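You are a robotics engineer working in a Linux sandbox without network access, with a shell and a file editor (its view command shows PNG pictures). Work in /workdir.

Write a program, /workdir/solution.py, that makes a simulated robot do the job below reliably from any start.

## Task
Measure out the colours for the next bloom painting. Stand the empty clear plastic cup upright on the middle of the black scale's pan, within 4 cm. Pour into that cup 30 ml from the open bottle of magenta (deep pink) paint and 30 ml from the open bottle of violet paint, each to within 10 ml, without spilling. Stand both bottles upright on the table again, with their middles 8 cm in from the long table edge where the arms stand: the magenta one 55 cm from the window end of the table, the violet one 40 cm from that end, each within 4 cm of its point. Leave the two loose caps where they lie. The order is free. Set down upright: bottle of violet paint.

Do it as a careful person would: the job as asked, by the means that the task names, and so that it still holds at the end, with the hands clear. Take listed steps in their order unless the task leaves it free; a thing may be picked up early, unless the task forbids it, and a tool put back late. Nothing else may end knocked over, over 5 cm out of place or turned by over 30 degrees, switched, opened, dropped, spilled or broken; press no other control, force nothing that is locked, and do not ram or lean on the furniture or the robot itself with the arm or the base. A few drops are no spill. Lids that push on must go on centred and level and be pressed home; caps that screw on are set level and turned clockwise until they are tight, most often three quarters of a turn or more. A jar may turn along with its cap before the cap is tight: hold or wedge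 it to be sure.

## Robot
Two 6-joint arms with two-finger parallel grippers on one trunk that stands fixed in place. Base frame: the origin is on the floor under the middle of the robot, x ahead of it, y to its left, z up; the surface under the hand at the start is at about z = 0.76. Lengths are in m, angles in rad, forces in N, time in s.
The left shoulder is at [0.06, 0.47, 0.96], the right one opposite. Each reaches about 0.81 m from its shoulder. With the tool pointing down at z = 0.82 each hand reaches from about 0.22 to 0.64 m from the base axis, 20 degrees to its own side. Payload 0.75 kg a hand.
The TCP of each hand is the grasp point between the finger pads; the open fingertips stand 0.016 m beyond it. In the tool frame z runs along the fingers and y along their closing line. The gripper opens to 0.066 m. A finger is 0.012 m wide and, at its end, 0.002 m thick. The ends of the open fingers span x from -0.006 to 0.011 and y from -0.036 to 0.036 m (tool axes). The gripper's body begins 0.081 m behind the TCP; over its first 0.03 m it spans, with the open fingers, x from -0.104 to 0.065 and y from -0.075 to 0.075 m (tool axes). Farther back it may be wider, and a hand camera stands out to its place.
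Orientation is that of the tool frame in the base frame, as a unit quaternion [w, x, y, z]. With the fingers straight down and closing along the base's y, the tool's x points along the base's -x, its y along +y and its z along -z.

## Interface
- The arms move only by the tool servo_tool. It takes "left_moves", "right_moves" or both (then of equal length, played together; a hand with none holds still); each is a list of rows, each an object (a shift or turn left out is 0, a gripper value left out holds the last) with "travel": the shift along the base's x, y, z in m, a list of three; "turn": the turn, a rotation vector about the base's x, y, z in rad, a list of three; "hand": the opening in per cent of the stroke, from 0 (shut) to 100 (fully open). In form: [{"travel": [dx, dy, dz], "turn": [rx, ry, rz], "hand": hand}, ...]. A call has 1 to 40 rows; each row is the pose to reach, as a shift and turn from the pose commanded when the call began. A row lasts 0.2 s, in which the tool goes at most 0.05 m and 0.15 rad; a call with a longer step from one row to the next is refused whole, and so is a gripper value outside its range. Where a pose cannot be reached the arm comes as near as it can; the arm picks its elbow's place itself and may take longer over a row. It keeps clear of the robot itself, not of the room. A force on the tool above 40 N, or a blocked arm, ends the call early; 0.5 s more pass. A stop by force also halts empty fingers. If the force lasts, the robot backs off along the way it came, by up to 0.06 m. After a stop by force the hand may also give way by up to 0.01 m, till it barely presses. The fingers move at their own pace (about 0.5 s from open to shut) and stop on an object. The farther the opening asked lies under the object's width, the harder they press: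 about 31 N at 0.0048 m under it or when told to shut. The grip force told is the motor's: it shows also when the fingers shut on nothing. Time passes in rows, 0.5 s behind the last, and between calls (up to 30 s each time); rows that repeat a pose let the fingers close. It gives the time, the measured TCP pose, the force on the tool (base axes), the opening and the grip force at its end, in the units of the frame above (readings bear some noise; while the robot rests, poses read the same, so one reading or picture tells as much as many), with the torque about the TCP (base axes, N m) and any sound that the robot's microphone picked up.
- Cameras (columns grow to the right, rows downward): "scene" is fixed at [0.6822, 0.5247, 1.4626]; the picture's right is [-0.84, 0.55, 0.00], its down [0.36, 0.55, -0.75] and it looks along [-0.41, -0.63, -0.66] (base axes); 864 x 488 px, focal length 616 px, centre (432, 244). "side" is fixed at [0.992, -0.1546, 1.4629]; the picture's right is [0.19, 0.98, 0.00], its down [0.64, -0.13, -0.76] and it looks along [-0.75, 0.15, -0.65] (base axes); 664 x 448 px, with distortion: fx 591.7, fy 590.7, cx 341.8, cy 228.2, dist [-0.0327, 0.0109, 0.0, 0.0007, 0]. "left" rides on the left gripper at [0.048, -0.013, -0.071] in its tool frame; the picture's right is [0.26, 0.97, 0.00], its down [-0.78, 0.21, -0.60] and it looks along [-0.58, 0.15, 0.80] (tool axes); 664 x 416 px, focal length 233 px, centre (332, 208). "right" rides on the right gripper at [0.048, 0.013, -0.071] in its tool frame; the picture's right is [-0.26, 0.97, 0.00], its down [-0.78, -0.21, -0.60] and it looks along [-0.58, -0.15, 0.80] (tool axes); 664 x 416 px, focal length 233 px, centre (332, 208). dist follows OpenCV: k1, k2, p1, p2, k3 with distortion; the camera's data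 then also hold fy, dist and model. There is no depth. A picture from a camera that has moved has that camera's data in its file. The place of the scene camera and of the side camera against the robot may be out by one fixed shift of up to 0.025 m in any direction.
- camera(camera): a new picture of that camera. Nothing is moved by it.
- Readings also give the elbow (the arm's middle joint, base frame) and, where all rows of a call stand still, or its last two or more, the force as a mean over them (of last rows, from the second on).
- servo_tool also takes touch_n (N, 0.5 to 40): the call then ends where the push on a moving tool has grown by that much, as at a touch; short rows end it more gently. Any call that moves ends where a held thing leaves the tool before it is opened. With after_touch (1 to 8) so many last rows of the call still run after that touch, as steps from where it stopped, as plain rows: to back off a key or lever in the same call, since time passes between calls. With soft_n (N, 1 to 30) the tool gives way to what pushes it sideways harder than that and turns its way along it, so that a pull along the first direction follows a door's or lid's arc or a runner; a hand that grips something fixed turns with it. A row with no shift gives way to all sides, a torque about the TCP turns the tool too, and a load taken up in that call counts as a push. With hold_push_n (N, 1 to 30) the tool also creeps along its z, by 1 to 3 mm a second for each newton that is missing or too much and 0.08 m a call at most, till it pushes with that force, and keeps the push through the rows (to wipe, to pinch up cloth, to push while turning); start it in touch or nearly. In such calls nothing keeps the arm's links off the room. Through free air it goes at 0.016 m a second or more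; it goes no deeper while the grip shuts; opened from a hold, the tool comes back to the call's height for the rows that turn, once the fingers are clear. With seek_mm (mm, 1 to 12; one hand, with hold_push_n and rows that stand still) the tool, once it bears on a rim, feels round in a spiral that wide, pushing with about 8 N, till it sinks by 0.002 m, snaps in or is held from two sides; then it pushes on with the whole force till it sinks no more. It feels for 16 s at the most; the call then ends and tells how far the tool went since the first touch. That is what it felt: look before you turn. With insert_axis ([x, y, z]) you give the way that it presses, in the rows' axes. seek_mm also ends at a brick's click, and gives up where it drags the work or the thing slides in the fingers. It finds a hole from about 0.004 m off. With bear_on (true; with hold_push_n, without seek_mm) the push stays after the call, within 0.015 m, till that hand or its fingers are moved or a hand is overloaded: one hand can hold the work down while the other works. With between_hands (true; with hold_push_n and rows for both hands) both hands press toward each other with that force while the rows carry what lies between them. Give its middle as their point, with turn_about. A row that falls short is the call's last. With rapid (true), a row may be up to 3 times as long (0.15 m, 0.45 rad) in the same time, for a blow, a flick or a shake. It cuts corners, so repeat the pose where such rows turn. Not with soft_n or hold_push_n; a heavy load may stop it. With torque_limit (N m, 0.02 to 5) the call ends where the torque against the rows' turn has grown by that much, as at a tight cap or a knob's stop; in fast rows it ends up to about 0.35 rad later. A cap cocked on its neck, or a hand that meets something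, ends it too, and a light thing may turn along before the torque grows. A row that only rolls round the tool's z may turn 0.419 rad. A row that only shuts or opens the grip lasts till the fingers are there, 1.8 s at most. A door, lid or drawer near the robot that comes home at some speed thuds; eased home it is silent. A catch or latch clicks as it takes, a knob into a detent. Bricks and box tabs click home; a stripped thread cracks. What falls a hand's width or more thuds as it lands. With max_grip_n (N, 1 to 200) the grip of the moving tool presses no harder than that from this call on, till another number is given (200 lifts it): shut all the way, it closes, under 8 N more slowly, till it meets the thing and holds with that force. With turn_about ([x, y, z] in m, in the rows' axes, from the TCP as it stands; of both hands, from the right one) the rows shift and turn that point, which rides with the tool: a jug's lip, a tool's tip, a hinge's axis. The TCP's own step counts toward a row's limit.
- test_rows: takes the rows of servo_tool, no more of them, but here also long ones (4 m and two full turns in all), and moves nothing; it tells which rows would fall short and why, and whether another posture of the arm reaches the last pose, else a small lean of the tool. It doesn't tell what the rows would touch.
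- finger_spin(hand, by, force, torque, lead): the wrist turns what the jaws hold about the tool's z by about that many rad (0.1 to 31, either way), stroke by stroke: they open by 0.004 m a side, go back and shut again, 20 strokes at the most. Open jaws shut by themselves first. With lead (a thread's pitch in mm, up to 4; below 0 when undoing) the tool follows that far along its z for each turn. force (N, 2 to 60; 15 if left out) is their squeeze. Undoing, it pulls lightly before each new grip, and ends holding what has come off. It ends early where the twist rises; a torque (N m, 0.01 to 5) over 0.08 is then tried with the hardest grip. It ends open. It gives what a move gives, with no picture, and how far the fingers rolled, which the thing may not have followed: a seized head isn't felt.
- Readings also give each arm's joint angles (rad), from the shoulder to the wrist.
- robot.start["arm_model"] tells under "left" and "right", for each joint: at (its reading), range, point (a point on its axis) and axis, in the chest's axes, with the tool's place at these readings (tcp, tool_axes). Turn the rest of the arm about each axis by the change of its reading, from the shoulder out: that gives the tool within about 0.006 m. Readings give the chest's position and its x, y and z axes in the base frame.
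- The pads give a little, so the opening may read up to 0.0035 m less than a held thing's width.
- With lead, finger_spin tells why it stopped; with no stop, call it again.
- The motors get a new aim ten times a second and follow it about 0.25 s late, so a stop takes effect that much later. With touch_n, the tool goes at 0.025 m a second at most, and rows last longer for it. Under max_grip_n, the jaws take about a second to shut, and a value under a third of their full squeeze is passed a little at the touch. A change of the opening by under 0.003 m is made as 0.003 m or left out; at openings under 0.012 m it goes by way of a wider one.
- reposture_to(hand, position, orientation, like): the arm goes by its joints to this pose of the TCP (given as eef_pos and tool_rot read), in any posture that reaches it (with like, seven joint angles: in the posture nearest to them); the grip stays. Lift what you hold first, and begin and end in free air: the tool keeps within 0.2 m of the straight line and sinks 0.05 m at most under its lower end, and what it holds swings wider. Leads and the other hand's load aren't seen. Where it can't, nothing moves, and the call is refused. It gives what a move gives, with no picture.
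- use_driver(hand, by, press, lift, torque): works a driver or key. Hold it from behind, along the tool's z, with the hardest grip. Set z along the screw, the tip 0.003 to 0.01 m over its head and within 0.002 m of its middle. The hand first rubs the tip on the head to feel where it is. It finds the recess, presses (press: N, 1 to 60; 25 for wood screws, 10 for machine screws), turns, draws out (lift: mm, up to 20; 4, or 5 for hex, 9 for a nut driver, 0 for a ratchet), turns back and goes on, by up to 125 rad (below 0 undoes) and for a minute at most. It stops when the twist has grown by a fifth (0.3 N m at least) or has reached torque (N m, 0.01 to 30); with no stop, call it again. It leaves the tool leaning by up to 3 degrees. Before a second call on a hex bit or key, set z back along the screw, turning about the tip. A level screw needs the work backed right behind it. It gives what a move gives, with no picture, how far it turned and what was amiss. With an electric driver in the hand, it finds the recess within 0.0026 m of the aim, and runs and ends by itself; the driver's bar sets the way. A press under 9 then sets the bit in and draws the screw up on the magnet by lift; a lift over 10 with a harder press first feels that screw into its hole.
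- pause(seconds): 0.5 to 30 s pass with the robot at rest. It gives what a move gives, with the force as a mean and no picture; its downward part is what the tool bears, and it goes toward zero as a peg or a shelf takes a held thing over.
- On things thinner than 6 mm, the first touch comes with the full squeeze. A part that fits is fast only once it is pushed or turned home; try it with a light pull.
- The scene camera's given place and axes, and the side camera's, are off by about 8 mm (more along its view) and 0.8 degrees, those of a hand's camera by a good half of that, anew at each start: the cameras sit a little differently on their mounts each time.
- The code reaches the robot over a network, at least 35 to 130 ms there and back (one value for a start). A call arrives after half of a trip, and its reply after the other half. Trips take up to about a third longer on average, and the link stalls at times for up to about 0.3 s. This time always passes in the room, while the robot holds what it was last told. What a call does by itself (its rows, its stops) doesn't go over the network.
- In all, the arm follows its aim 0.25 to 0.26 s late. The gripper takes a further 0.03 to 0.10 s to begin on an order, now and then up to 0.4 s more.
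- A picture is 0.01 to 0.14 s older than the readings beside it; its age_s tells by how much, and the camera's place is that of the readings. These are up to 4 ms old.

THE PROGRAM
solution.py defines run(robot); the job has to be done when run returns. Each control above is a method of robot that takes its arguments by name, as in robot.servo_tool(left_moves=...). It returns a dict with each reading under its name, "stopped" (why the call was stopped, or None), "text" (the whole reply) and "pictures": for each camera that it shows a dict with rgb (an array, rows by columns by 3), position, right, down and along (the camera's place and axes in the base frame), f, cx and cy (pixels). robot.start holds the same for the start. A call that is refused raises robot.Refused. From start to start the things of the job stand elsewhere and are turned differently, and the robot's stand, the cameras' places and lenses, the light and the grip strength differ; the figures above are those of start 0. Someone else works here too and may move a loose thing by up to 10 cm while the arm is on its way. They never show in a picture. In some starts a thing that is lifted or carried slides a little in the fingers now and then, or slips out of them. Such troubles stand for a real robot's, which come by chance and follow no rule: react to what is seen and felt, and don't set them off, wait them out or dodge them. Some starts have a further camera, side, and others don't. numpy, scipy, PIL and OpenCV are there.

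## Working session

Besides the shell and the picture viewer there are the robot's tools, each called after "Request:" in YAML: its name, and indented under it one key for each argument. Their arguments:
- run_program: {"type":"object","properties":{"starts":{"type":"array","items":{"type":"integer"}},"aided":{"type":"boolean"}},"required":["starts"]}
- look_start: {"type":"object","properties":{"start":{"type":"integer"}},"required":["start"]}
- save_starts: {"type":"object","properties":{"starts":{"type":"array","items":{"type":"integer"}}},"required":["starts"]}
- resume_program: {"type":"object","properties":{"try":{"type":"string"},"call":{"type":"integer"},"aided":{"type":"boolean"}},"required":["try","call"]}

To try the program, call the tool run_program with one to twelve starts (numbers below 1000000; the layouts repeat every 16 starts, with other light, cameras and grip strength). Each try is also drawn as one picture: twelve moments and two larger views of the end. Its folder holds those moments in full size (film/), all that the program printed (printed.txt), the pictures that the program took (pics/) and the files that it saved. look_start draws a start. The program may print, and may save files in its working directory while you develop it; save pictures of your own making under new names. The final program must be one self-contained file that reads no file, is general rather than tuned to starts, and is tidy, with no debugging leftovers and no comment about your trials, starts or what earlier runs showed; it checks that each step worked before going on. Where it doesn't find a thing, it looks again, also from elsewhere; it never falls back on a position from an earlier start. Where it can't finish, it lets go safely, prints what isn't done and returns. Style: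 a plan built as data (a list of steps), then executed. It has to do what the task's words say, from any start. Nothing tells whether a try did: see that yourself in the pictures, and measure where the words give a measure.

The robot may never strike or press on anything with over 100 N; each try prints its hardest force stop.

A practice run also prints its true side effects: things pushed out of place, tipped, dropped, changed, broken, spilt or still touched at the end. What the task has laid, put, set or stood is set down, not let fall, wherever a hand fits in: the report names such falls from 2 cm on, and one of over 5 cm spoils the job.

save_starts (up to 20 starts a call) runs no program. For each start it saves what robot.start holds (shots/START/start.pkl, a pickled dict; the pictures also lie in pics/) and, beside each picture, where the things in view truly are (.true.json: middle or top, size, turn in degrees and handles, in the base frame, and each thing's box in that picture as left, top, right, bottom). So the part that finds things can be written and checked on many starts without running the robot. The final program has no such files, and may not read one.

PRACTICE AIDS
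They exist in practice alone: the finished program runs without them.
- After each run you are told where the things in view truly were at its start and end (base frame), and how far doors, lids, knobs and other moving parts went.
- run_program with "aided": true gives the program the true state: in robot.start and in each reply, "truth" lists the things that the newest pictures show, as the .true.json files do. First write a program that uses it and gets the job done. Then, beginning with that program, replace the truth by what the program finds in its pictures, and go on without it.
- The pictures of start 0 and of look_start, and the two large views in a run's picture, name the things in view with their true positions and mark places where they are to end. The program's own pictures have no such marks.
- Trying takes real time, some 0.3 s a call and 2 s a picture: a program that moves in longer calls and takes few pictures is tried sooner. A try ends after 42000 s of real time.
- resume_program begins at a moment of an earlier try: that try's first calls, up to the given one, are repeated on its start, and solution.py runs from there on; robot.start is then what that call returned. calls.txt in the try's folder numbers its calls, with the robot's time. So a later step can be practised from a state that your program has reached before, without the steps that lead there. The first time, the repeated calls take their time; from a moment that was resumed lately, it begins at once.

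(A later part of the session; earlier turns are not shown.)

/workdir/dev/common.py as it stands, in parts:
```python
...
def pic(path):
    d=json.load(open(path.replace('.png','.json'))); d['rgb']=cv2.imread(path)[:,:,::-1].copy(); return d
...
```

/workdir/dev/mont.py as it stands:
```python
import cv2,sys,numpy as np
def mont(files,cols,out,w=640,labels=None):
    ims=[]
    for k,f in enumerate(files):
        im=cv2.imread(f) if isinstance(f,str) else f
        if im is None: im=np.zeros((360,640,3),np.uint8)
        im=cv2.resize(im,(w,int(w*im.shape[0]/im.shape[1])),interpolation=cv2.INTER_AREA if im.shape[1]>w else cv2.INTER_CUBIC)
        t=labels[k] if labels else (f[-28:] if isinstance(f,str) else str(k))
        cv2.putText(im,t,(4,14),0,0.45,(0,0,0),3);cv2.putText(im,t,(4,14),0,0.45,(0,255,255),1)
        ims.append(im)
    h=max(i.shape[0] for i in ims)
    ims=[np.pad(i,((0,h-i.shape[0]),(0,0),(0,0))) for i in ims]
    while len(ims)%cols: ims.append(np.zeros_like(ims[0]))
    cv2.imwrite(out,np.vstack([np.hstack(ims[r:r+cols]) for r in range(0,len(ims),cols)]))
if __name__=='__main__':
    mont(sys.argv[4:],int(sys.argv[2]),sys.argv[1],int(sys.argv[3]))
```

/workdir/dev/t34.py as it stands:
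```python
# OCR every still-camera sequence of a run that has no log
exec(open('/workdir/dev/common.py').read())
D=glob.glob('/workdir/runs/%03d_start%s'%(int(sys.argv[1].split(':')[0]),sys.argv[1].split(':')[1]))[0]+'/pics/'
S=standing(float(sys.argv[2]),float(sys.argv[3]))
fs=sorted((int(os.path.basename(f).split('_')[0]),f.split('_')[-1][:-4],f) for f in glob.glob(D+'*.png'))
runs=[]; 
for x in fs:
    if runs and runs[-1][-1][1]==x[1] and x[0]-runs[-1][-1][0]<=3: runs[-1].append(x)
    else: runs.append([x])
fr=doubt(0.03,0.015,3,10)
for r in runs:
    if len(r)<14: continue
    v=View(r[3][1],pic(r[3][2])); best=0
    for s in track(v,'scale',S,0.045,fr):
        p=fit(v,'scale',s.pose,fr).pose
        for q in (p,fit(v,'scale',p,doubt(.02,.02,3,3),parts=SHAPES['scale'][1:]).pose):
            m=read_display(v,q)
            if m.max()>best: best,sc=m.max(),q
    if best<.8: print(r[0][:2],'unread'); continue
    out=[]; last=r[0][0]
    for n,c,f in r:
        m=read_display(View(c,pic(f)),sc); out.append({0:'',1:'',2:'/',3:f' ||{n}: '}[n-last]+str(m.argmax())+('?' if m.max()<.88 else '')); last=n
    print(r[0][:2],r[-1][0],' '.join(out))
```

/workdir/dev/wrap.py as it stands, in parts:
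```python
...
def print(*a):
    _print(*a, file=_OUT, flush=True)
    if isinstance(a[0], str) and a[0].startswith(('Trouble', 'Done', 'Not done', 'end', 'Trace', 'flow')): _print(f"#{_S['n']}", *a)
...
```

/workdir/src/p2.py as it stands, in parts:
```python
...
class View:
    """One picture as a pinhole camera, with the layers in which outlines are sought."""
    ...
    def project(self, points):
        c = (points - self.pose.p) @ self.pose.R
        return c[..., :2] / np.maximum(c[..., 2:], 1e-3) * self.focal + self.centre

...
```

View /workdir/runs/032_start308/film.png

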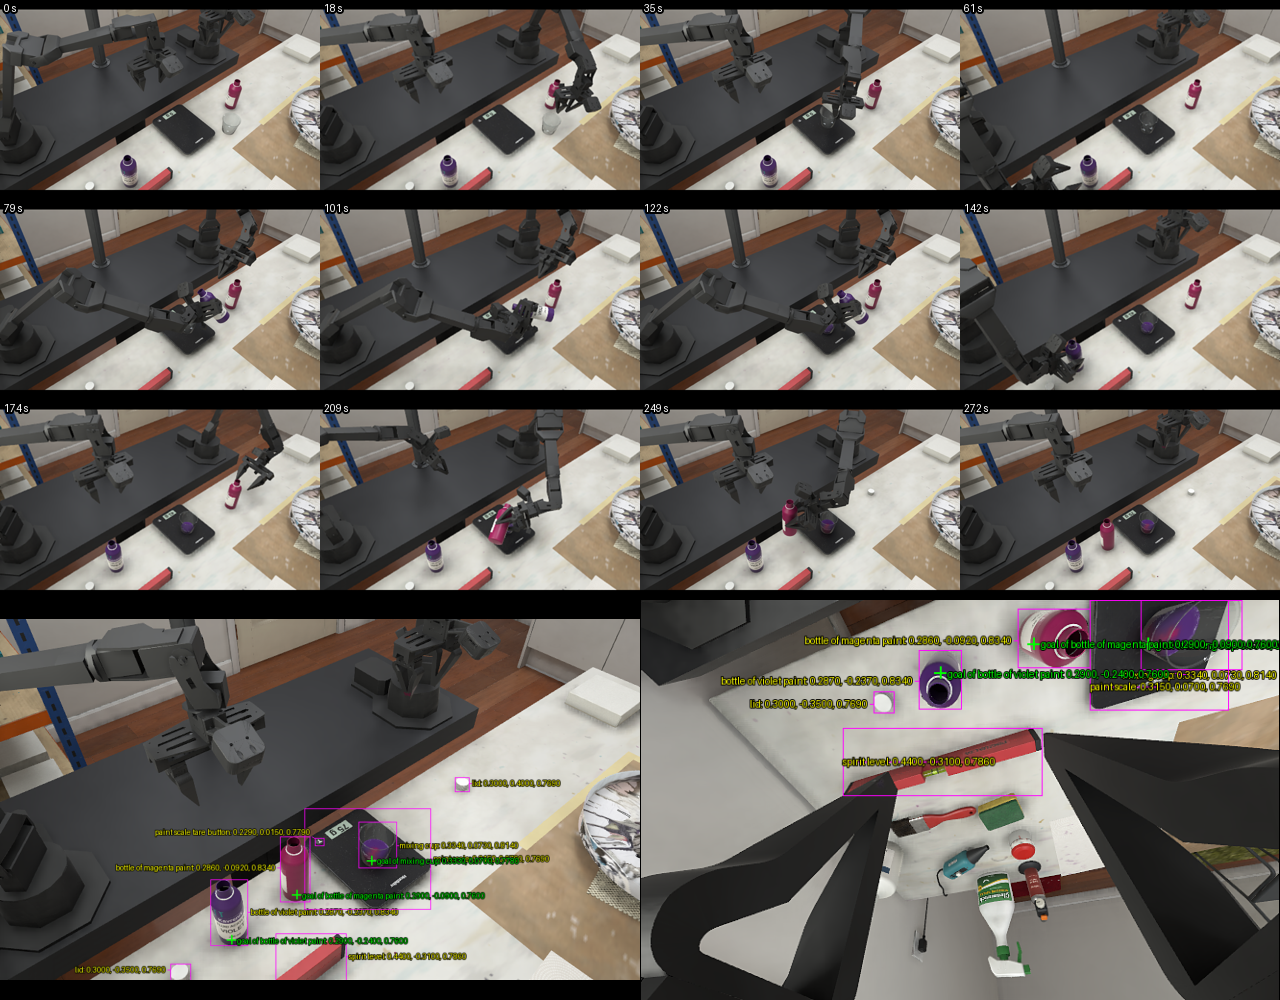

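Request:
run_program:
  starts: [304,305,306,307,309,310,311,312,313,315,318,319]

```text
start 304: the program ran to its end; ended at 233 s after 368 calls; force stops 0; side effects: none; picture: runs/033_start304/film.png
truly, at the start (base frame, m): mixing cup middle [0.525, 0.169, 0.796], turned 78.0 degrees; paint scale pan top [0.37, 0.07, 0.778], turned -90.0 degrees; bottle of magenta paint middle [0.292, 0.25, 0.834], turned -90.0 degrees; front of the table top [0.39, -0.17, 0.76], turned -90.0 degrees; bottle of violet paint middle [0.381, -0.213, 0.834], turned -14.0 degrees; paint scale middle [0.352, 0.07, 0.769], turned -90.0 degrees; paint scale tare button middle [0.266, 0.015, 0.779], slid to -0.0 (shut 0.0, open 0.002); spirit level middle [0.477, -0.31, 0.786], turned -90.0 degrees; lid middle [0.35, 0.4, 0.769], turned -90.0 degrees; lid middle [0.35, -0.35, 0.769], turned -90.0 degrees; sponge middle [0.66, -0.21, 0.776]
truly, at the end (base frame, m): mixing cup middle [0.368, 0.068, 0.814], turned 64.0 degrees; paint scale pan top [0.37, 0.07, 0.778], turned -90.0 degrees; bottle of magenta paint middle [0.337, -0.092, 0.834], turned -58.0 degrees; front of the table top [0.39, -0.17, 0.76], turned -90.0 degrees; bottle of violet paint middle [0.338, -0.236, 0.834], turned 1.0 degrees; paint scale middle [0.352, 0.07, 0.769], turned -90.0 degrees; lid middle [0.35, -0.35, 0.769], turned -90.0 degrees; paint scale tare button middle [0.266, 0.015, 0.779], slid to -0.0 (shut 0.0, open 0.002); lid middle [0.35, 0.4, 0.769], turned -90.0 degrees; spirit level middle [0.477, -0.31, 0.786], turned -90.0 degrees
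truly, parts that move: paint scale tare button slides from 0 (shut) to 2 (open) mm: -0 at the start, -0 to -0 on the way, -0 at the end; dial turns from 0 (shut) to 355 (open) degrees: 0 at the start, 0 to 0 on the way, 0 at the end; medium pump slides from 0 (shut) to 13 (open) mm: -0 at the start, -0 to -0 on the way, -0 at the end; blower switch slides from 0 (shut) to 14 (open) mm: 0 at the start, 0 to 0 on the way, 0 at the end
Done: 36 g of violet, 34 g of magenta in the cup.

start 305: the program ran to its end; ended at 326 s after 468 calls; force stops 0; side effects: none; picture: runs/033_start305/film.png
truly, at the start (base frame, m): mixing cup middle [0.371, 0.276, 0.796], turned -84.0 degrees; paint scale pan top [0.428, 0.109, 0.778], turned -90.0 degrees; bottle of magenta paint middle [0.42, 0.384, 0.834], turned -99.0 degrees; front of the table top [0.39, -0.17, 0.76], turned -90.0 degrees; bottle of violet paint middle [0.446, -0.071, 0.834], turned -151.0 degrees; paint scale tare button middle [0.324, 0.054, 0.779], slid to -0.0 (shut 0.0, open 0.002); paint scale middle [0.41, 0.109, 0.769], turned -90.0 degrees; lid middle [0.35, 0.4, 0.769], turned -90.0 degrees; lid middle [0.35, -0.35, 0.769], turned -90.0 degrees; spirit level middle [0.535, -0.271, 0.786], turned -90.0 degrees
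truly, at the end (base frame, m): mixing cup middle [0.427, 0.111, 0.814], turned -86.0 degrees; paint scale pan top [0.428, 0.109, 0.778], turned -90.0 degrees; bottle of magenta paint middle [0.338, -0.095, 0.834], turned -133.0 degrees; front of the table top [0.39, -0.17, 0.76], turned -90.0 degrees; bottle of violet paint middle [0.341, -0.239, 0.834], turned -129.0 degrees; lid middle [0.35, -0.35, 0.769], turned -90.0 degrees; lid middle [0.35, 0.4, 0.769], turned -90.0 degrees; spirit level middle [0.535, -0.271, 0.786], turned -90.0 degrees; paint scale middle [0.41, 0.109, 0.769], turned -90.0 degrees; paint scale tare button middle [0.324, 0.054, 0.779], slid to -0.0 (shut 0.0, open 0.002)
truly, parts that move: paint scale tare button slides from 0 (shut) to 2 (open) mm: -0 at the start, -0 to -0 on the way, -0 at the end; dial turns from 0 (shut) to 355 (open) degrees: 0 at the start, 0 to 0 on the way, 0 at the end; blower switch slides from 0 (shut) to 14 (open) mm: 0 at the start, 0 to 0 on the way, 0 at the end; paint tray turns from 0 (shut) to 360 (open) degrees: 0 at the start, 0 to 0 on the way, 0 at the end
Trouble: the magenta has slid in the fingers.
Done: 35 g of violet, 33 g of magenta in the cup.

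start 306: the program ran to its end; ended at 252 s after 420 calls; force stops 0; side effects: none; picture: runs/033_start306/film.png
truly, at the start (base frame, m): mixing cup middle [0.438, 0.222, 0.796], turned -170.0 degrees; paint scale pan top [0.407, 0.07, 0.778], turned -90.0 degrees; bottle of magenta paint middle [0.263, 0.259, 0.834], turned 25.0 degrees; front of the table top [0.34, -0.17, 0.76], turned -90.0 degrees; bottle of violet paint middle [0.432, -0.181, 0.834], turned -27.0 degrees; paint scale tare button middle [0.303, 0.015, 0.779], slid to -0.0 (shut 0.0, open 0.002); paint scale middle [0.389, 0.07, 0.769], turned -90.0 degrees; lid middle [0.3, -0.35, 0.769], turned -90.0 degrees; lid middle [0.3, 0.4, 0.769], turned -90.0 degrees; spirit level middle [0.514, -0.31, 0.786], turned -90.0 degrees
truly, at the end (base frame, m): mixing cup middle [0.404, 0.071, 0.814], turned -180.0 degrees; paint scale pan top [0.407, 0.07, 0.778], turned -90.0 degrees; bottle of magenta paint middle [0.288, -0.095, 0.834], turned 40.0 degrees; front of the table top [0.34, -0.17, 0.76], turned -90.0 degrees; bottle of violet paint middle [0.286, -0.237, 0.834], turned -19.0 degrees; lid middle [0.3, -0.35, 0.769], turned -90.0 degrees; paint scale middle [0.389, 0.07, 0.769], turned -90.0 degrees; paint scale tare button middle [0.303, 0.015, 0.779], slid to -0.0 (shut 0.0, open 0.002); lid middle [0.3, 0.4, 0.769], turned -90.0 degrees; spirit level middle [0.514, -0.31, 0.786], turned -90.0 degrees
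truly, parts that move: paint scale tare button slides from 0 (shut) to 2 (open) mm: -0 at the start, -0 to -0 on the way, -0 at the end; dial turns from 0 (shut) to 355 (open) degrees: 0 at the start, 0 to 0 on the way, 0 at the end; blower switch slides from 0 (shut) to 14 (open) mm: 0 at the start, 0 to 0 on the way, 0 at the end; gas knob of the torch turns from 0 (shut) to 90 (open) degrees: 0 at the start, 0 to 0 on the way, 0 at the end; spray cleaner trigger turns from 0 (shut) to 20 (open) degrees: -0 at the start, -0 to -0 on the way, -0 at the end; igniter of the torch slides from 0 (shut) to 4 (open) mm: -0 at the start, -0 to -0 on the way, -0 at the end; paint tray turns from 0 (shut) to 360 (open) degrees: 0 at the start, 0 to 0 on the way, 0 at the end
Done: 36 g of violet, 33 g of magenta in the cup.

start 307: the program ran to its end; ended at 374 s after 498 calls; force stops 0; side effects: none; picture: runs/033_start307/film.png
truly, at the start (base frame, m): mixing cup middle [0.416, 0.318, 0.796], turned 83.0 degrees; paint scale pan top [0.428, 0.103, 0.778], turned -90.0 degrees; bottle of magenta paint middle [0.296, 0.318, 0.834], turned -73.0 degrees; front of the table top [0.39, -0.17, 0.76], turned -90.0 degrees; bottle of violet paint middle [0.415, -0.127, 0.834], turned 161.0 degrees; paint scale tare button middle [0.324, 0.048, 0.779], slid to -0.0 (shut 0.0, open 0.002); paint scale middle [0.41, 0.103, 0.769], turned -90.0 degrees; spirit level middle [0.535, -0.277, 0.786], turned -90.0 degrees; lid middle [0.35, -0.35, 0.769], turned -90.0 degrees; lid middle [0.35, 0.4, 0.769], turned -90.0 degrees; sponge middle [0.66, -0.21, 0.776]
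truly, at the end (base frame, m): mixing cup middle [0.434, 0.104, 0.814], turned 35.0 degrees; paint scale pan top [0.428, 0.103, 0.778], turned -90.0 degrees; bottle of magenta paint middle [0.335, -0.09, 0.834], turned -119.0 degrees; front of the table top [0.39, -0.17, 0.76], turned -90.0 degrees; bottle of violet paint middle [0.333, -0.231, 0.834], turned 109.0 degrees; lid middle [0.35, -0.35, 0.769], turned -90.0 degrees; lid middle [0.35, 0.4, 0.769], turned -90.0 degrees; spirit level middle [0.535, -0.277, 0.786], turned -90.0 degrees; paint scale middle [0.41, 0.103, 0.769], turned -90.0 degrees; paint scale tare button middle [0.324, 0.048, 0.779], slid to -0.0 (shut 0.0, open 0.002)
truly, parts that move: paint scale tare button slides from 0 (shut) to 2 (open) mm: -0 at the start, -0 to -0 on the way, -0 at the end; paint tray turns from 0 (shut) to 360 (open) degrees: 0 at the start, 0 to 0 on the way, 0 at the end; medium pump slides from 0 (shut) to 13 (open) mm: -0 at the start, -0 to -0 on the way, -0 at the end; dial turns from 0 (shut) to 355 (open) degrees: 0 at the start, 0 to 0 on the way, 0 at the end; blower switch slides from 0 (shut) to 14 (open) mm: 0 at the start, 0 to 0 on the way, 0 at the end; gas knob of the torch turns from 0 (shut) to 90 (open) degrees: 0 at the start, 0 to 0 on the way, 0 at the end; igniter of the torch slides from 0 (shut) to 4 (open) mm: -0 at the start, -0 to -0 on the way, -0 at the end
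Trouble: the cup is not where it was.
Trouble: the magenta has slid in the fingers.
Trouble: the cup is not where it was.
Trouble: the magenta has slid in the fingers.
Done: 36 g of violet, 34 g of magenta in the cup.

start 309: the program ran to its end; ended at 228 s after 364 calls; force stops 0; side effects: none; picture: runs/033_start309/film.png
truly, at the start (base frame, m): mixing cup middle [0.502, 0.252, 0.796], turned -78.0 degrees; paint scale pan top [0.466, 0.07, 0.778], turned -90.0 degrees; bottle of magenta paint middle [0.285, 0.171, 0.834], turned 112.0 degrees; front of the table top [0.39, -0.17, 0.76], turned -90.0 degrees; bottle of violet paint middle [0.425, -0.163, 0.834], turned 56.0 degrees; paint scale tare button middle [0.362, 0.015, 0.779], slid to -0.0 (shut 0.0, open 0.002); paint scale middle [0.448, 0.07, 0.769], turned -90.0 degrees; lid middle [0.35, -0.35, 0.769], turned -90.0 degrees; lid middle [0.35, 0.4, 0.769], turned -90.0 degrees; spirit level middle [0.573, -0.31, 0.786], turned -90.0 degrees; sponge middle [0.66, -0.21, 0.776]
truly, at the end (base frame, m): mixing cup middle [0.464, 0.07, 0.814], turned -87.0 degrees; paint scale pan top [0.466, 0.07, 0.778], turned -90.0 degrees; bottle of magenta paint middle [0.337, -0.094, 0.834], turned 115.0 degrees; front of the table top [0.39, -0.17, 0.76], turned -90.0 degrees; bottle of violet paint middle [0.335, -0.235, 0.834], turned 70.0 degrees; lid middle [0.35, -0.35, 0.769], turned -90.0 degrees; paint scale tare button middle [0.362, 0.015, 0.779], slid to -0.0 (shut 0.0, open 0.002); lid middle [0.35, 0.4, 0.769], turned -90.0 degrees; paint scale middle [0.448, 0.07, 0.769], turned -90.0 degrees; spirit level middle [0.573, -0.31, 0.786], turned -90.0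 degrees
truly, parts that move: paint scale tare button slides from 0 (shut) to 2 (open) mm: -0 at the start, -0 to -0 on the way, -0 at the end; paint tray turns from 0 (shut) to 360 (open) degrees: 0 at the start, 0 to 0 on the way, 0 at the end; dial turns from 0 (shut) to 355 (open) degrees: 0 at the start, 0 to 0 on the way, 0 at the end; medium pump slides from 0 (shut) to 13 (open) mm: -0 at the start, -0 to -0 on the way, -0 at the end; gas knob of the torch turns from 0 (shut) to 90 (open) degrees: 0 at the start, 0 to 0 on the way, 0 at the end; igniter of the torch slides from 0 (shut) to 4 (open) mm: -0 at the start, -0 to -0 on the way, -0 at the end
Done: 34 g of violet, 34 g of magenta in the cup.

start 310: the program ran to its end; ended at 261 s after 373 calls; force stops 0; side effects: none; picture: runs/033_start310/film.png
truly, at the start (base frame, m): mixing cup middle [0.411, 0.298, 0.796], turned -91.0 degrees; paint scale pan top [0.428, 0.101, 0.778], turned -90.0 degrees; bottle of magenta paint middle [0.302, 0.279, 0.834], turned -96.0 degrees; front of the table top [0.39, -0.17, 0.76], turned -90.0 degrees; bottle of violet paint middle [0.468, -0.217, 0.834], turned -86.0 degrees; paint scale tare button middle [0.324, 0.046, 0.779], slid to -0.0 (shut 0.0, open 0.002); paint scale middle [0.41, 0.101, 0.769], turned -90.0 degrees; spirit level middle [0.535, -0.279, 0.786], turned -90.0 degrees; lid middle [0.35, -0.35, 0.769], turned -90.0 degrees; lid middle [0.35, 0.4, 0.769], turned -90.0 degrees; sponge middle [0.66, -0.21, 0.776]
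truly, at the end (base frame, m): mixing cup middle [0.432, 0.105, 0.814], turned -110.0 degrees; paint scale pan top [0.428, 0.101, 0.778], turned -90.0 degrees; bottle of magenta paint middle [0.332, -0.09, 0.834], turned -108.0 degrees; front of the table top [0.39, -0.17, 0.76], turned -90.0 degrees; bottle of violet paint middle [0.335, -0.231, 0.834], turned -55.0 degrees; lid middle [0.35, -0.35, 0.769], turned -90.0 degrees; paint scale tare button middle [0.324, 0.046, 0.779], slid to -0.0 (shut 0.0, open 0.002); paint scale middle [0.41, 0.101, 0.769], turned -90.0 degrees; lid middle [0.35, 0.4, 0.769], turned -90.0 degrees; spirit level middle [0.535, -0.279, 0.786], turned -90.0 degrees
truly, parts that move: paint scale tare button slides from 0 (shut) to 2 (open) mm: -0 at the start, -0 to -0 on the way, -0 at the end; paint tray turns from 0 (shut) to 360 (open) degrees: 0 at the start, 0 to 0 on the way, 0 at the end; medium pump slides from 0 (shut) to 13 (open) mm: -0 at the start, -0 to -0 on the way, -0 at the end; dial turns from 0 (shut) to 355 (open) degrees: 0 at the start, 0 to 0 on the way, 0 at the end; blower switch slides from 0 (shut) to 14 (open) mm: 0 at the start, 0 to 0 on the way, 0 at the end; gas knob of the torch turns from 0 (shut) to 90 (open) degrees: 0 at the start, 0 to 0 on the way, 0 at the end
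Done: 35 g of violet, 33 g of magenta in the cup.

start 311: the program ran to its end; ended at 261 s after 415 calls; force stops 0; side effects: none; picture: runs/033_start311/film.png
truly, at the start (base frame, m): mixing cup middle [0.513, 0.265, 0.796], turned -173.0 degrees; paint scale pan top [0.428, 0.127, 0.778], turned -90.0 degrees; bottle of magenta paint middle [0.445, 0.38, 0.834], turned 115.0 degrees; front of the table top [0.39, -0.17, 0.76], turned -90.0 degrees; bottle of violet paint middle [0.413, -0.137, 0.834], turned -178.0 degrees; paint scale tare button middle [0.324, 0.072, 0.779], slid to -0.0 (shut 0.0, open 0.002); paint scale middle [0.41, 0.127, 0.769], turned -90.0 degrees; spirit level middle [0.535, -0.253, 0.786], turned -90.0 degrees; lid middle [0.35, -0.35, 0.769], turned -90.0 degrees; sponge middle [0.66, -0.21, 0.776]; lid middle [0.35, 0.4, 0.769], turned -90.0 degrees
truly, at the end (base frame, m): mixing cup middle [0.426, 0.126, 0.814], turned 174.0 degrees; paint scale pan top [0.428, 0.127, 0.778], turned -90.0 degrees; bottle of magenta paint middle [0.341, -0.092, 0.834], turned 73.0 degrees; front of the table top [0.39, -0.17, 0.76], turned -90.0 degrees; bottle of violet paint middle [0.34, -0.236, 0.834], turned 69.0 degrees; paint scale tare button middle [0.324, 0.072, 0.779], slid to -0.0 (shut 0.0, open 0.002); paint scale middle [0.41, 0.127, 0.769], turned -90.0 degrees; lid middle [0.35, -0.35, 0.769], turned -90.0 degrees; lid middle [0.35, 0.4, 0.769], turned -90.0 degrees; spirit level middle [0.535, -0.253, 0.786], turned -90.0 degrees
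truly, parts that move: paint scale tare button slides from 0 (shut) to 2 (open) mm: -0 at the start, -0 to -0 on the way, -0 at the end; paint tray turns from 0 (shut) to 360 (open) degrees: 0 at the start, 0 to 0 on the way, 0 at the end; dial turns from 0 (shut) to 355 (open) degrees: 0 at the start, 0 to 0 on the way, 0 at the end; medium pump slides from 0 (shut) to 13 (open) mm: -0 at the start, -0 to -0 on the way, -0 at the end; blower switch slides from 0 (shut) to 14 (open) mm: 0 at the start, 0 to 0 on the way, 0 at the end
Done: 34 g of violet, 35 g of magenta in the cup.

start 312: the program ran to its end; ended at 300 s after 414 calls; force stops 0; side effects: none; picture: runs/033_start312/film.png
truly, at the start (base frame, m): mixing cup middle [0.515, 0.292, 0.796], turned -6.0 degrees; paint scale pan top [0.428, 0.113, 0.778], turned -90.0 degrees; bottle of magenta paint middle [0.289, 0.314, 0.834], turned 158.0 degrees; front of the table top [0.39, -0.17, 0.76], turned -90.0 degrees; bottle of violet paint middle [0.455, -0.126, 0.834], turned -8.0 degrees; paint scale tare button middle [0.324, 0.058, 0.779], slid to -0.0 (shut 0.0, open 0.002); paint scale middle [0.41, 0.113, 0.769], turned -90.0 degrees; lid middle [0.35, 0.4, 0.769], turned -90.0 degrees; spirit level middle [0.535, -0.267, 0.786], turned -90.0 degrees; lid middle [0.35, -0.35, 0.769], turned -90.0 degrees; sponge middle [0.66, -0.21, 0.776]
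truly, at the end (base frame, m): mixing cup middle [0.431, 0.112, 0.814], turned -24.0 degrees; paint scale pan top [0.428, 0.113, 0.778], turned -90.0 degrees; bottle of magenta paint middle [0.338, -0.098, 0.834], turned 131.0 degrees; front of the table top [0.39, -0.17, 0.76], turned -90.0 degrees; bottle of violet paint middle [0.334, -0.234, 0.834], turned -117.0 degrees; lid middle [0.35, -0.35, 0.769], turned -90.0 degrees; lid middle [0.35, 0.4, 0.769], turned -90.0 degrees; spirit level middle [0.535, -0.267, 0.786], turned -90.0 degrees; paint scale middle [0.41, 0.113, 0.769], turned -90.0 degrees; paint scale tare button middle [0.324, 0.058, 0.779], slid to -0.0 (shut 0.0, open 0.002)
truly, parts that move: paint scale tare button slides from 0 (shut) to 2 (open) mm: -0 at the start, -0 to -0 on the way, -0 at the end; paint tray turns from 0 (shut) to 360 (open) degrees: 0 at the start, 0 to 0 on the way, 0 at the end; dial turns from 0 (shut) to 355 (open) degrees: 0 at the start, 0 to 0 on the way, 0 at the end; medium pump slides from 0 (shut) to 13 (open) mm: -0 at the start, -0 to -0 on the way, -0 at the end; blower switch slides from 0 (shut) to 14 (open) mm: 0 at the start, 0 to 0 on the way, 0 at the end
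Trouble: the cup is not where it was.
Done: 34 g of violet, 34 g of magenta in the cup.

start 313: the program ran to its end; ended at 237 s after 400 calls; force stops 0; side effects: none; picture: runs/033_start313/film.png
truly, at the start (base frame, m): mixing cup middle [0.494, 0.313, 0.796], turned 14.0 degrees; paint scale pan top [0.428, 0.11, 0.778], turned -90.0 degrees; bottle of magenta paint middle [0.352, 0.32, 0.834], turned 96.0 degrees; front of the table top [0.39, -0.17, 0.76], turned -90.0 degrees; bottle of violet paint middle [0.45, -0.166, 0.834], turned 128.0 degrees; paint scale tare button middle [0.324, 0.055, 0.779], slid to -0.0 (shut 0.0, open 0.002); paint scale middle [0.41, 0.11, 0.769], turned -90.0 degrees; spirit level middle [0.535, -0.27, 0.786], turned -90.0 degrees; lid middle [0.35, -0.35, 0.769], turned -90.0 degrees; lid middle [0.35, 0.4, 0.769], turned -90.0 degrees; sponge middle [0.66, -0.21, 0.776]
truly, at the end (base frame, m): mixing cup middle [0.426, 0.105, 0.814], turned -1.0 degrees; paint scale pan top [0.428, 0.11, 0.778], turned -90.0 degrees; bottle of magenta paint middle [0.33, -0.093, 0.834], turned 70.0 degrees; front of the table top [0.39, -0.17, 0.76], turned -90.0 degrees; bottle of violet paint middle [0.333, -0.238, 0.834], turned 161.0 degrees; paint scale tare button middle [0.324, 0.055, 0.779], slid to -0.0 (shut 0.0, open 0.002); lid middle [0.35, -0.35, 0.769], turned -90.0 degrees; paint scale middle [0.41, 0.11, 0.769], turned -90.0 degrees; lid middle [0.35, 0.4, 0.769], turned -90.0 degrees; spirit level middle [0.535, -0.27, 0.786], turned -90.0 degrees
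truly, parts that move: paint scale tare button slides from 0 (shut) to 2 (open) mm: -0 at the start, -0 to -0 on the way, -0 at the end; paint tray turns from 0 (shut) to 360 (open) degrees: 0 at the start, 0 to 0 on the way, 0 at the end; dial turns from 0 (shut) to 355 (open) degrees: 0 at the start, 0 to 0 on the way, 0 at the end; medium pump slides from 0 (shut) to 13 (open) mm: -0 at the start, -0 to -0 on the way, -0 at the end; blower switch slides from 0 (shut) to 14 (open) mm: 0 at the start, 0 to 0 on the way, 0 at the end
Done: 34 g of violet, 35 g of magenta in the cup.

start 315: the program ran to its end; ended at 262 s after 416 calls; force stops 0; side effects: none; picture: runs/033_start315/film.png
truly, at the start (base frame, m): mixing cup middle [0.525, 0.343, 0.796], turned 1.0 degrees; paint scale pan top [0.428, 0.114, 0.778], turned -90.0 degrees; bottle of magenta paint middle [0.386, 0.324, 0.834], turned 101.0 degrees; front of the table top [0.39, -0.17, 0.76], turned -90.0 degrees; bottle of violet paint middle [0.444, -0.192, 0.834], turned -162.0 degrees; paint scale tare button middle [0.324, 0.059, 0.779], slid to -0.0 (shut 0.0, open 0.002); paint scale middle [0.41, 0.114, 0.769], turned -90.0 degrees; spirit level middle [0.535, -0.266, 0.786], turned -90.0 degrees; lid middle [0.35, -0.35, 0.769], turned -90.0 degrees; lid middle [0.35, 0.4, 0.769], turned -90.0 degrees; sponge middle [0.66, -0.21, 0.776]
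truly, at the end (base frame, m): mixing cup middle [0.431, 0.113, 0.814], turned -51.0 degrees; paint scale pan top [0.428, 0.114, 0.778], turned -90.0 degrees; bottle of magenta paint middle [0.336, -0.095, 0.834], turned 69.0 degrees; front of the table top [0.39, -0.17, 0.76], turned -90.0 degrees; bottle of violet paint middle [0.344, -0.236, 0.834], turned 92.0 degrees; lid middle [0.35, -0.35, 0.769], turned -90.0 degrees; lid middle [0.35, 0.4, 0.769], turned -90.0 degrees; spirit level middle [0.535, -0.266, 0.786], turned -90.0 degrees; paint scale middle [0.41, 0.114, 0.769], turned -90.0 degrees; paint scale tare button middle [0.324, 0.059, 0.779], slid to -0.0 (shut 0.0, open 0.002)
truly, parts that move: paint scale tare button slides from 0 (shut) to 2 (open) mm: -0 at the start, -0 to -0 on the way, -0 at the end; paint tray turns from 0 (shut) to 360 (open) degrees: 0 at the start, 0 to 0 on the way, 0 at the end; medium pump slides from 0 (shut) to 13 (open) mm: -0 at the start, -0 to -0 on the way, -0 at the end; blower switch slides from 0 (shut) to 14 (open) mm: 0 at the start, 0 to 0 on the way, 0 at the end; dial turns from 0 (shut) to 355 (open) degrees: 0 at the start, 0 to 0 on the way, 0 at the end; gas knob of the torch turns from 0 (shut) to 90 (open) degrees: 0 at the start, 0 to 0 on the way, 0 at the end
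Trouble: the cup is not where it was.
Done: 35 g of violet, 34 g of magenta in the cup.

start 318: the program ran to its end; ended at 419 s after 651 calls; force stops 0; side effects: none; picture: runs/033_start318/film.png
truly, at the start (base frame, m): mixing cup middle [0.487, 0.401, 0.796], turned -36.0 degrees; paint scale pan top [0.428, 0.103, 0.778], turned -90.0 degrees; bottle of magenta paint middle [0.482, 0.271, 0.834], turned -120.0 degrees; front of the table top [0.39, -0.17, 0.76], turned -90.0 degrees; bottle of violet paint middle [0.397, -0.176, 0.834], turned 68.0 degrees; paint scale tare button middle [0.324, 0.048, 0.779], slid to -0.0 (shut 0.0, open 0.002); paint scale middle [0.41, 0.103, 0.769], turned -90.0 degrees; spirit level middle [0.535, -0.277, 0.786], turned -90.0 degrees; lid middle [0.35, -0.35, 0.769], turned -90.0 degrees; lid middle [0.35, 0.4, 0.769], turned -90.0 degrees; sponge middle [0.66, -0.21, 0.776]
truly, at the end (base frame, m): mixing cup middle [0.423, 0.096, 0.814], turned -64.0 degrees; paint scale pan top [0.428, 0.103, 0.778], turned -90.0 degrees; bottle of magenta paint middle [0.323, -0.088, 0.834], turned -150.0 degrees; front of the table top [0.39, -0.17, 0.76], turned -90.0 degrees; bottle of violet paint middle [0.34, -0.233, 0.834], turned 84.0 degrees; paint scale tare button middle [0.324, 0.048, 0.779], slid to -0.0 (shut 0.0, open 0.002); paint scale middle [0.41, 0.103, 0.769], turned -90.0 degrees; lid middle [0.35, -0.35, 0.769], turned -90.0 degrees; spirit level middle [0.535, -0.277, 0.786], turned -90.0 degrees; lid middle [0.35, 0.4, 0.769], turned -90.0 degrees
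truly, parts that move: paint scale tare button slides from 0 (shut) to 2 (open) mm: -0 at the start, -0 to -0 on the way, -0 at the end; paint tray turns from 0 (shut) to 360 (open) degrees: 0 at the start, 0 to 0 on the way, 0 at the end; dial turns from 0 (shut) to 355 (open) degrees: 0 at the start, 0 to 0 on the way, 0 at the end; medium pump slides from 0 (shut) to 13 (open) mm: -0 at the start, -0 to -0 on the way, -0 at the end; blower switch slides from 0 (shut) to 14 (open) mm: 0 at the start, 0 to 0 on the way, 0 at the end
Trouble: the cup is no longer on the scale.
Trouble: cannot see the bottle over the cup on the pan.
Done: 39 g of violet, 37 g of magenta in the cup.

start 319: the program ran to its end; ended at 236 s after 371 calls; force stops 0; side effects: none; picture: runs/033_start319/film.png
truly, at the start (base frame, m): mixing cup middle [0.471, 0.309, 0.796], turned 33.0 degrees; paint scale pan top [0.428, 0.038, 0.778], turned -90.0 degrees; bottle of magenta paint middle [0.367, 0.274, 0.834], turned -71.0 degrees; front of the table top [0.39, -0.17, 0.76], turned -90.0 degrees; bottle of violet paint middle [0.366, -0.165, 0.834], turned 174.0 degrees; paint scale tare button middle [0.324, -0.017, 0.779], slid to -0.0 (shut 0.0, open 0.002); paint scale middle [0.41, 0.038, 0.769], turned -90.0 degrees; lid middle [0.35, -0.35, 0.769], turned -90.0 degrees; spirit level middle [0.535, -0.342, 0.786], turned -90.0 degrees; lid middle [0.35, 0.4, 0.769], turned -90.0 degrees; sponge middle [0.66, -0.21, 0.776]
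truly, at the end (base frame, m): mixing cup middle [0.431, 0.055, 0.814], turned -6.0 degrees; paint scale pan top [0.428, 0.038, 0.778], turned -90.0 degrees; bottle of magenta paint middle [0.334, -0.101, 0.834], turned -86.0 degrees; front of the table top [0.39, -0.17, 0.76], turned -90.0 degrees; bottle of violet paint middle [0.336, -0.235, 0.834], turned -179.0 degrees; lid middle [0.35, -0.35, 0.769], turned -90.0 degrees; lid middle [0.35, 0.4, 0.769], turned -90.0 degrees; paint scale tare button middle [0.324, -0.017, 0.779], slid to -0.0 (shut 0.0, open 0.002); paint scale middle [0.41, 0.038, 0.769], turned -90.0 degrees; spirit level middle [0.535, -0.342, 0.786], turned -90.0 degrees
truly, parts that move: paint scale tare button slides from 0 (shut) to 2 (open) mm: -0 at the start, -0 to -0 on the way, -0 at the end; paint tray turns from 0 (shut) to 360 (open) degrees: 0 at the start, 0 to 0 on the way, 0 at the end; dial turns from 0 (shut) to 355 (open) degrees: 0 at the start, 0 to 0 on the way, 0 at the end; medium pump slides from 0 (shut) to 13 (open) mm: -0 at the start, -0 to -0 on the way, -0 at the end; blower switch slides from 0 (shut) to 14 (open) mm: 0 at the start, 0 to 0 on the way, 0 at the end; gas knob of the torch turns from 0 (shut) to 90 (open) degrees: 0 at the start, 0 to 0 on the way, 0 at the end; igniter of the torch slides from 0 (shut) to 4 (open) mm: -0 at the start, -0 to -0 on the way, -0 at the end
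Done: 36 g of violet, 34 g of magenta in the cup.
```

```bash
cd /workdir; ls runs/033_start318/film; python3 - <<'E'
import re
for st in (318,307):
    L=[l.split() for l in open(f'runs/033_start{st}/calls.txt') if re.match(r'\d',l)]
    print(st,''.join({'camera':'c','servo_tool':'S','pause':f' P{n} '}.get(k,'R') for n,t,_,k,*r in L))
E
python3 dev/t34.py 33:318 0.41 0.103
```

```text
00_0s.png
01_33s.png
02_71s.png
03_106s.png
04_154s.png
05_198s.png
06_255s.png
07_286s.png
08_304s.png
09_336s.png
10_388s.png
11_419s.png
318 ccRSRSSccccccccScScScScScSccccSccccSccccSSSSSSSSccccSSSRScScScScScSccccScSccccSccccc P85 c P87 c P89 cScScScScScScScScScScScScScScScScccccccccccccccccccccccS P146 c P148 c P150 cScccSSccccSccccSSSSSSSSccccSRSSSRScScScScScSccccScSccccSccccc P213 c P215 c P217 cScScScScScScScScScScScScScScScSS P251 ScccSSccccSccccSSSSSSSS P275 SRSSccccccccSRScScScScScSccccScSccccSccccS P318 ScccSSccccSccccSSSSSSSS P342 SRSSccccccccScScScScScSccccSccccSccccSSSSSSSSSccccSSRScScScScScSccccScSSccccSccccc P425 c P427 c P429 cSccccccccSccccccccSccccccccSccccccccSccccccccSccccccccSccccccccSccccccccSccccccccSccccccccSccccccccSccccccccSccccccccSccccccccSccccccccSccccccccccccccccccccccccccccccccccccccccccccccccScS P618 c P620 c P622 cScccSSSccccSccccSSSSSSRScccc
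307 ccRSRSSccccccccScScSSSS P24  P25 SSccccccccScScScScScSccccSccccSccccSSSSSSSSSccccSSRScScScScScSccccScSccccSccccSccccc P110 c P112 c P114 cScScScScScScScScScScScScScSccccccccccccccccccccccccccccccccccccccccccccccccScS P194 c P196 c P198 cScccSSccccSccccSSSSSSSccccSSRSSRScScScScScSccccSc P249 ScccSSccccSccccSSSSSSSS P273 SRSSccccccccScSSSS P292  P293 SSccccccccSRScScScScScSc P318 ScccSSccccSccccSSSSSSSS P342 SRSccccccccSRScScScScScSccccScSccccSccccc P384 c P386 c P388 cScScScScScScScScScScScScScScSccccccccccccccccccccccccccccccccccccccccccS P462 c P464 c P466 cScccSSccccSccccSSSSSSSSSSRScccc
(92, 'left') 156 7 7 /7 /7 /7  ||102: 7 /7 /7 /7 /7 /7  ||115: 7 /7 /7 /7 /7 /7 /7  ||130: 7 /7 /24 26 27 28 29 30 31 32 33 32 32 32 33 34 34 35 36 37 37 38 38 39 40
(231, 'right') 269 46 46 /46 /46 /46 /46 /46 /46 /46 /46  ||251: 46 /46 /46 /46 /46 /46 /46 /46 /46 /41
(450, 'right') 651 53 53 /53 /53 /53 /53 53 53 53 53 53 53 53 /53 53 53 53 53 53 53 53 /53 53 53 53 53 53 53 53 /53 53 53 53 53 53 53 53 /53 53 53 53 53 53 53 53 /53 53 53 53 53 53 53 53 /53 53 53 53 53 53 53 53 /53 53 53 53 53 53 53 53 /53 53 53 53 53 53 53 53 /53 53 53 53 53 53 53 53 /53 53 53 53 53 53 53 53 /53 53 53 53 /53 53 53 53 /53 53 53 53 53 53 53 53 /53 53 53 53 53 53 53 53 /53 53 53 53 53 53 54 53 /60 60 60 61 62 62 62 63 63 64 64 65 65 65 66 66 67 67 67 68 68 69 69 69 70 70 70 72 72 72 73 73 73 73 74 74 74 75 75 75 76 76 76 76 77 77 77 77 /80  ||647: 83 /83 /83
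```

View /workdir/runs/033_start318/film.png

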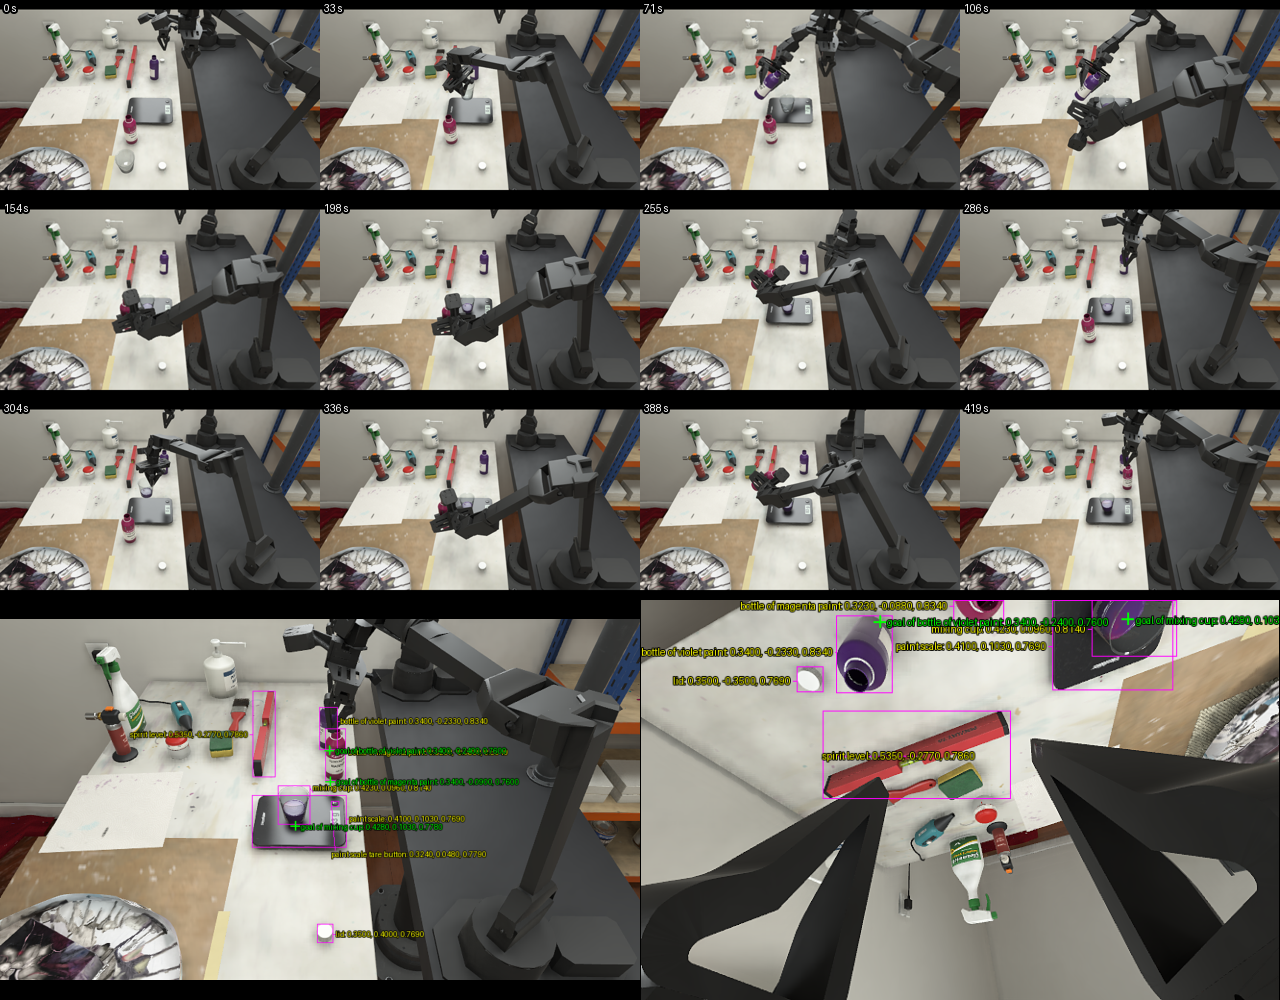

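```bash
cd /workdir && ls runs/033_start318/pics | grep png | awk -F_ '$1>=190 && $1<=365' | tr '\n' ' '; cat dev/show.py; sed -n 1,40p dev/common.py
```

```text
191_scene.png 192_side.png 193_left.png 194_right.png 204_left.png 206_left.png 208_left.png 210_left.png 212_left.png 215_left.png 216_scene.png 217_side.png 218_right.png 220_left.png 223_left.png 224_scene.png 225_side.png 226_right.png 228_left.png 229_scene.png 230_side.png 231_right.png 232_right.png 234_right.png 236_right.png 238_right.png 240_right.png 242_right.png 244_right.png 246_right.png 248_right.png 251_right.png 253_right.png 255_right.png 257_right.png 259_right.png 261_right.png 263_right.png 265_right.png 267_right.png 269_right.png 275_scene.png 276_side.png 277_right.png 280_left.png 281_scene.png 282_side.png 283_right.png 285_left.png 286_scene.png 287_side.png 288_right.png 303_scene.png 304_side.png 305_left.png 306_right.png 307_scene.png 308_side.png 309_left.png 310_right.png 314_left.png 316_left.png 318_left.png 321_left.png 323_left.png 325_left.png 326_scene.png 327_side.png 328_right.png 330_left.png 332_left.png 333_scene.png 334_side.png 335_right.png 337_left.png 338_scene.png 339_side.png 340_right.png 344_scene.png 345_side.png 346_right.png 349_left.png 350_scene.png 351_side.png 352_right.png 354_left.png 355_scene.png 356_side.png 357_right.png # python3 dev/show.py run n n n ...  -> dev/m1.png
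exec(open('/workdir/dev/common.py').read())
r=Run(sys.argv[1]); ns=[min(r.file,key=lambda k:abs(k-int(n)+.1)) for n in sys.argv[2:]]
mont([r.file[n] for n in ns],3 if len(ns)>4 else 2,'/workdir/dev/m1.png',560 if len(ns)>4 else 700,[f'{n}' for n in ns])
import pickle,json,glob,sys,time,os
sys.path.insert(0,'/workdir/dev')
for f in sorted(glob.glob('/workdir/src/p*.py')): exec(compile(open(f).read(),f,'exec'))
from mont import mont
np.set_printoptions(suppress=True,linewidth=200,precision=3)
def start(i): return pickle.load(open(f'/workdir/shots/{i}/start.pkl','rb'))
def truth(i):
    i%=16; th={}
    for k in range(i,40,16):
      for f in glob.glob(f'/workdir/shots/{k}/pics/*.true.json'):
        for t in json.load(open(f))['things']: th[t['name']]=t
    o={n:standing(*th[m]['centre'][:2]) for n,m in [('cup','mixing cup'),('scale','paint scale'),('violet','bottle of violet paint'),('magenta','bottle of magenta paint')]}
    o['table']=standing(th['front of the table']['top'][0]-0.13,-0.64); return o
def pic(path):
    d=json.load(open(path.replace('.png','.json'))); d['rgb']=cv2.imread(path)[:,:,::-1].copy(); return d
def draw(view,sightings,k=3,crop=True,pad=15,shapes={}):
    im=cv2.resize(view.rgb[:,:,::-1],None,fx=k,fy=k,interpolation=cv2.INTER_CUBIC); allp=[]
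    for s in sightings:
        for o in outlines(view,shapes.get(s.name) or SHAPES[s.name],s.pose):
            for u in view.project(placed(s.pose,o.points)):
                if abs(u).max()<3000: cv2.circle(im,tuple(((u+.5)*k).astype(int)),1,(0,255,0),-1); allp.append(u)
        for u in s.pixels: cv2.circle(im,tuple(((u+.5)*k).astype(int)),1,(0,0,255),-1)
    if crop and allp:
        a=np.clip(np.min(allp,0)-pad,0,view.size-20);b=np.clip(np.max(allp,0)+pad,20,view.size); c=(a+b)/2; h=(b-a).max()/2
        im=cv2.getRectSubPix(im,(int(2*h*k),int(2*h*k)),tuple(c*k))
    return im
class Run:
    def __init__(s,k):
        s.dir=glob.glob('/workdir/runs/%03d_start%s'%(int(k.split(':')[0]),k.split(':')[1]))[0]; s.log=pickle.load(open(s.dir+'/log.pkl','rb'))
        cams=[l[0] for l in s.log if l[1]=='camera']; fs=sorted(glob.glob(s.dir+'/pics/*.png'),key=lambda f:int(os.path.basename(f).split('_')[0]))
        s.file=dict(zip(cams,fs[len(fs)-len(cams):])); s.meta={l[0]:l[3] for l in s.log if l[1]=='view'}
        s.reply={l[0]:l[4] for l in s.log if l[1] not in('view','follow','ocr')}
    def view(s,n):
        f=s.file[n]; v=View(f.split('_')[-1][:-4],pic(f)); m=s.meta[n]
        v.pose=Pose(*m['pose']); v.tool=m['tool'] and Pose(*m['tool']); v.blockers=m['blockers']; v.covers=m['covers']
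        if v.tool: v.opening=[r for k,r in s.reply.items() if k<n and 'left_opening' in r or k==n and 0][-1][v.name+'_opening'] if n>3 else .066
        return v
    def where(s,n): return {k:Pose(*p) for k,p in s.meta[n]['where'].items()}
    def held(s,n,h): a,b=s.meta[n]['held'][h]; return a,b and Pose(*b)
```

```bash
cd /workdir && export OMP_NUM_THREADS=1 && python3 - <<'E'
exec(open('/workdir/dev/common.py').read())
D='runs/033_start318/pics/'
ims=[]
for n in ['231_right','251_right','265_right','267_right','269_right','277_right','229_scene','275_scene','338_scene']:
    v=View(n.split('_')[1],pic(D+n+'.png'))
    c=v.project(np.array([0.40,0.10,0.83])); h=95 if 'right' in n else 110
    im=cv2.getRectSubPix(np.ascontiguousarray(v.rgb[:,:,::-1]),(2*h,2*h),tuple(map(float,c)))
    im=cv2.resize(im,(500,500),interpolation=cv2.INTER_CUBIC); cv2.putText(im,n,(5,20),0,.7,(0,255,255),2); ims.append(im)
cv2.imwrite('dev/m1.png',np.vstack([np.hstack(ims[i:i+3]) for i in (0,3,6)]))
E
```

```text
(no output)
```

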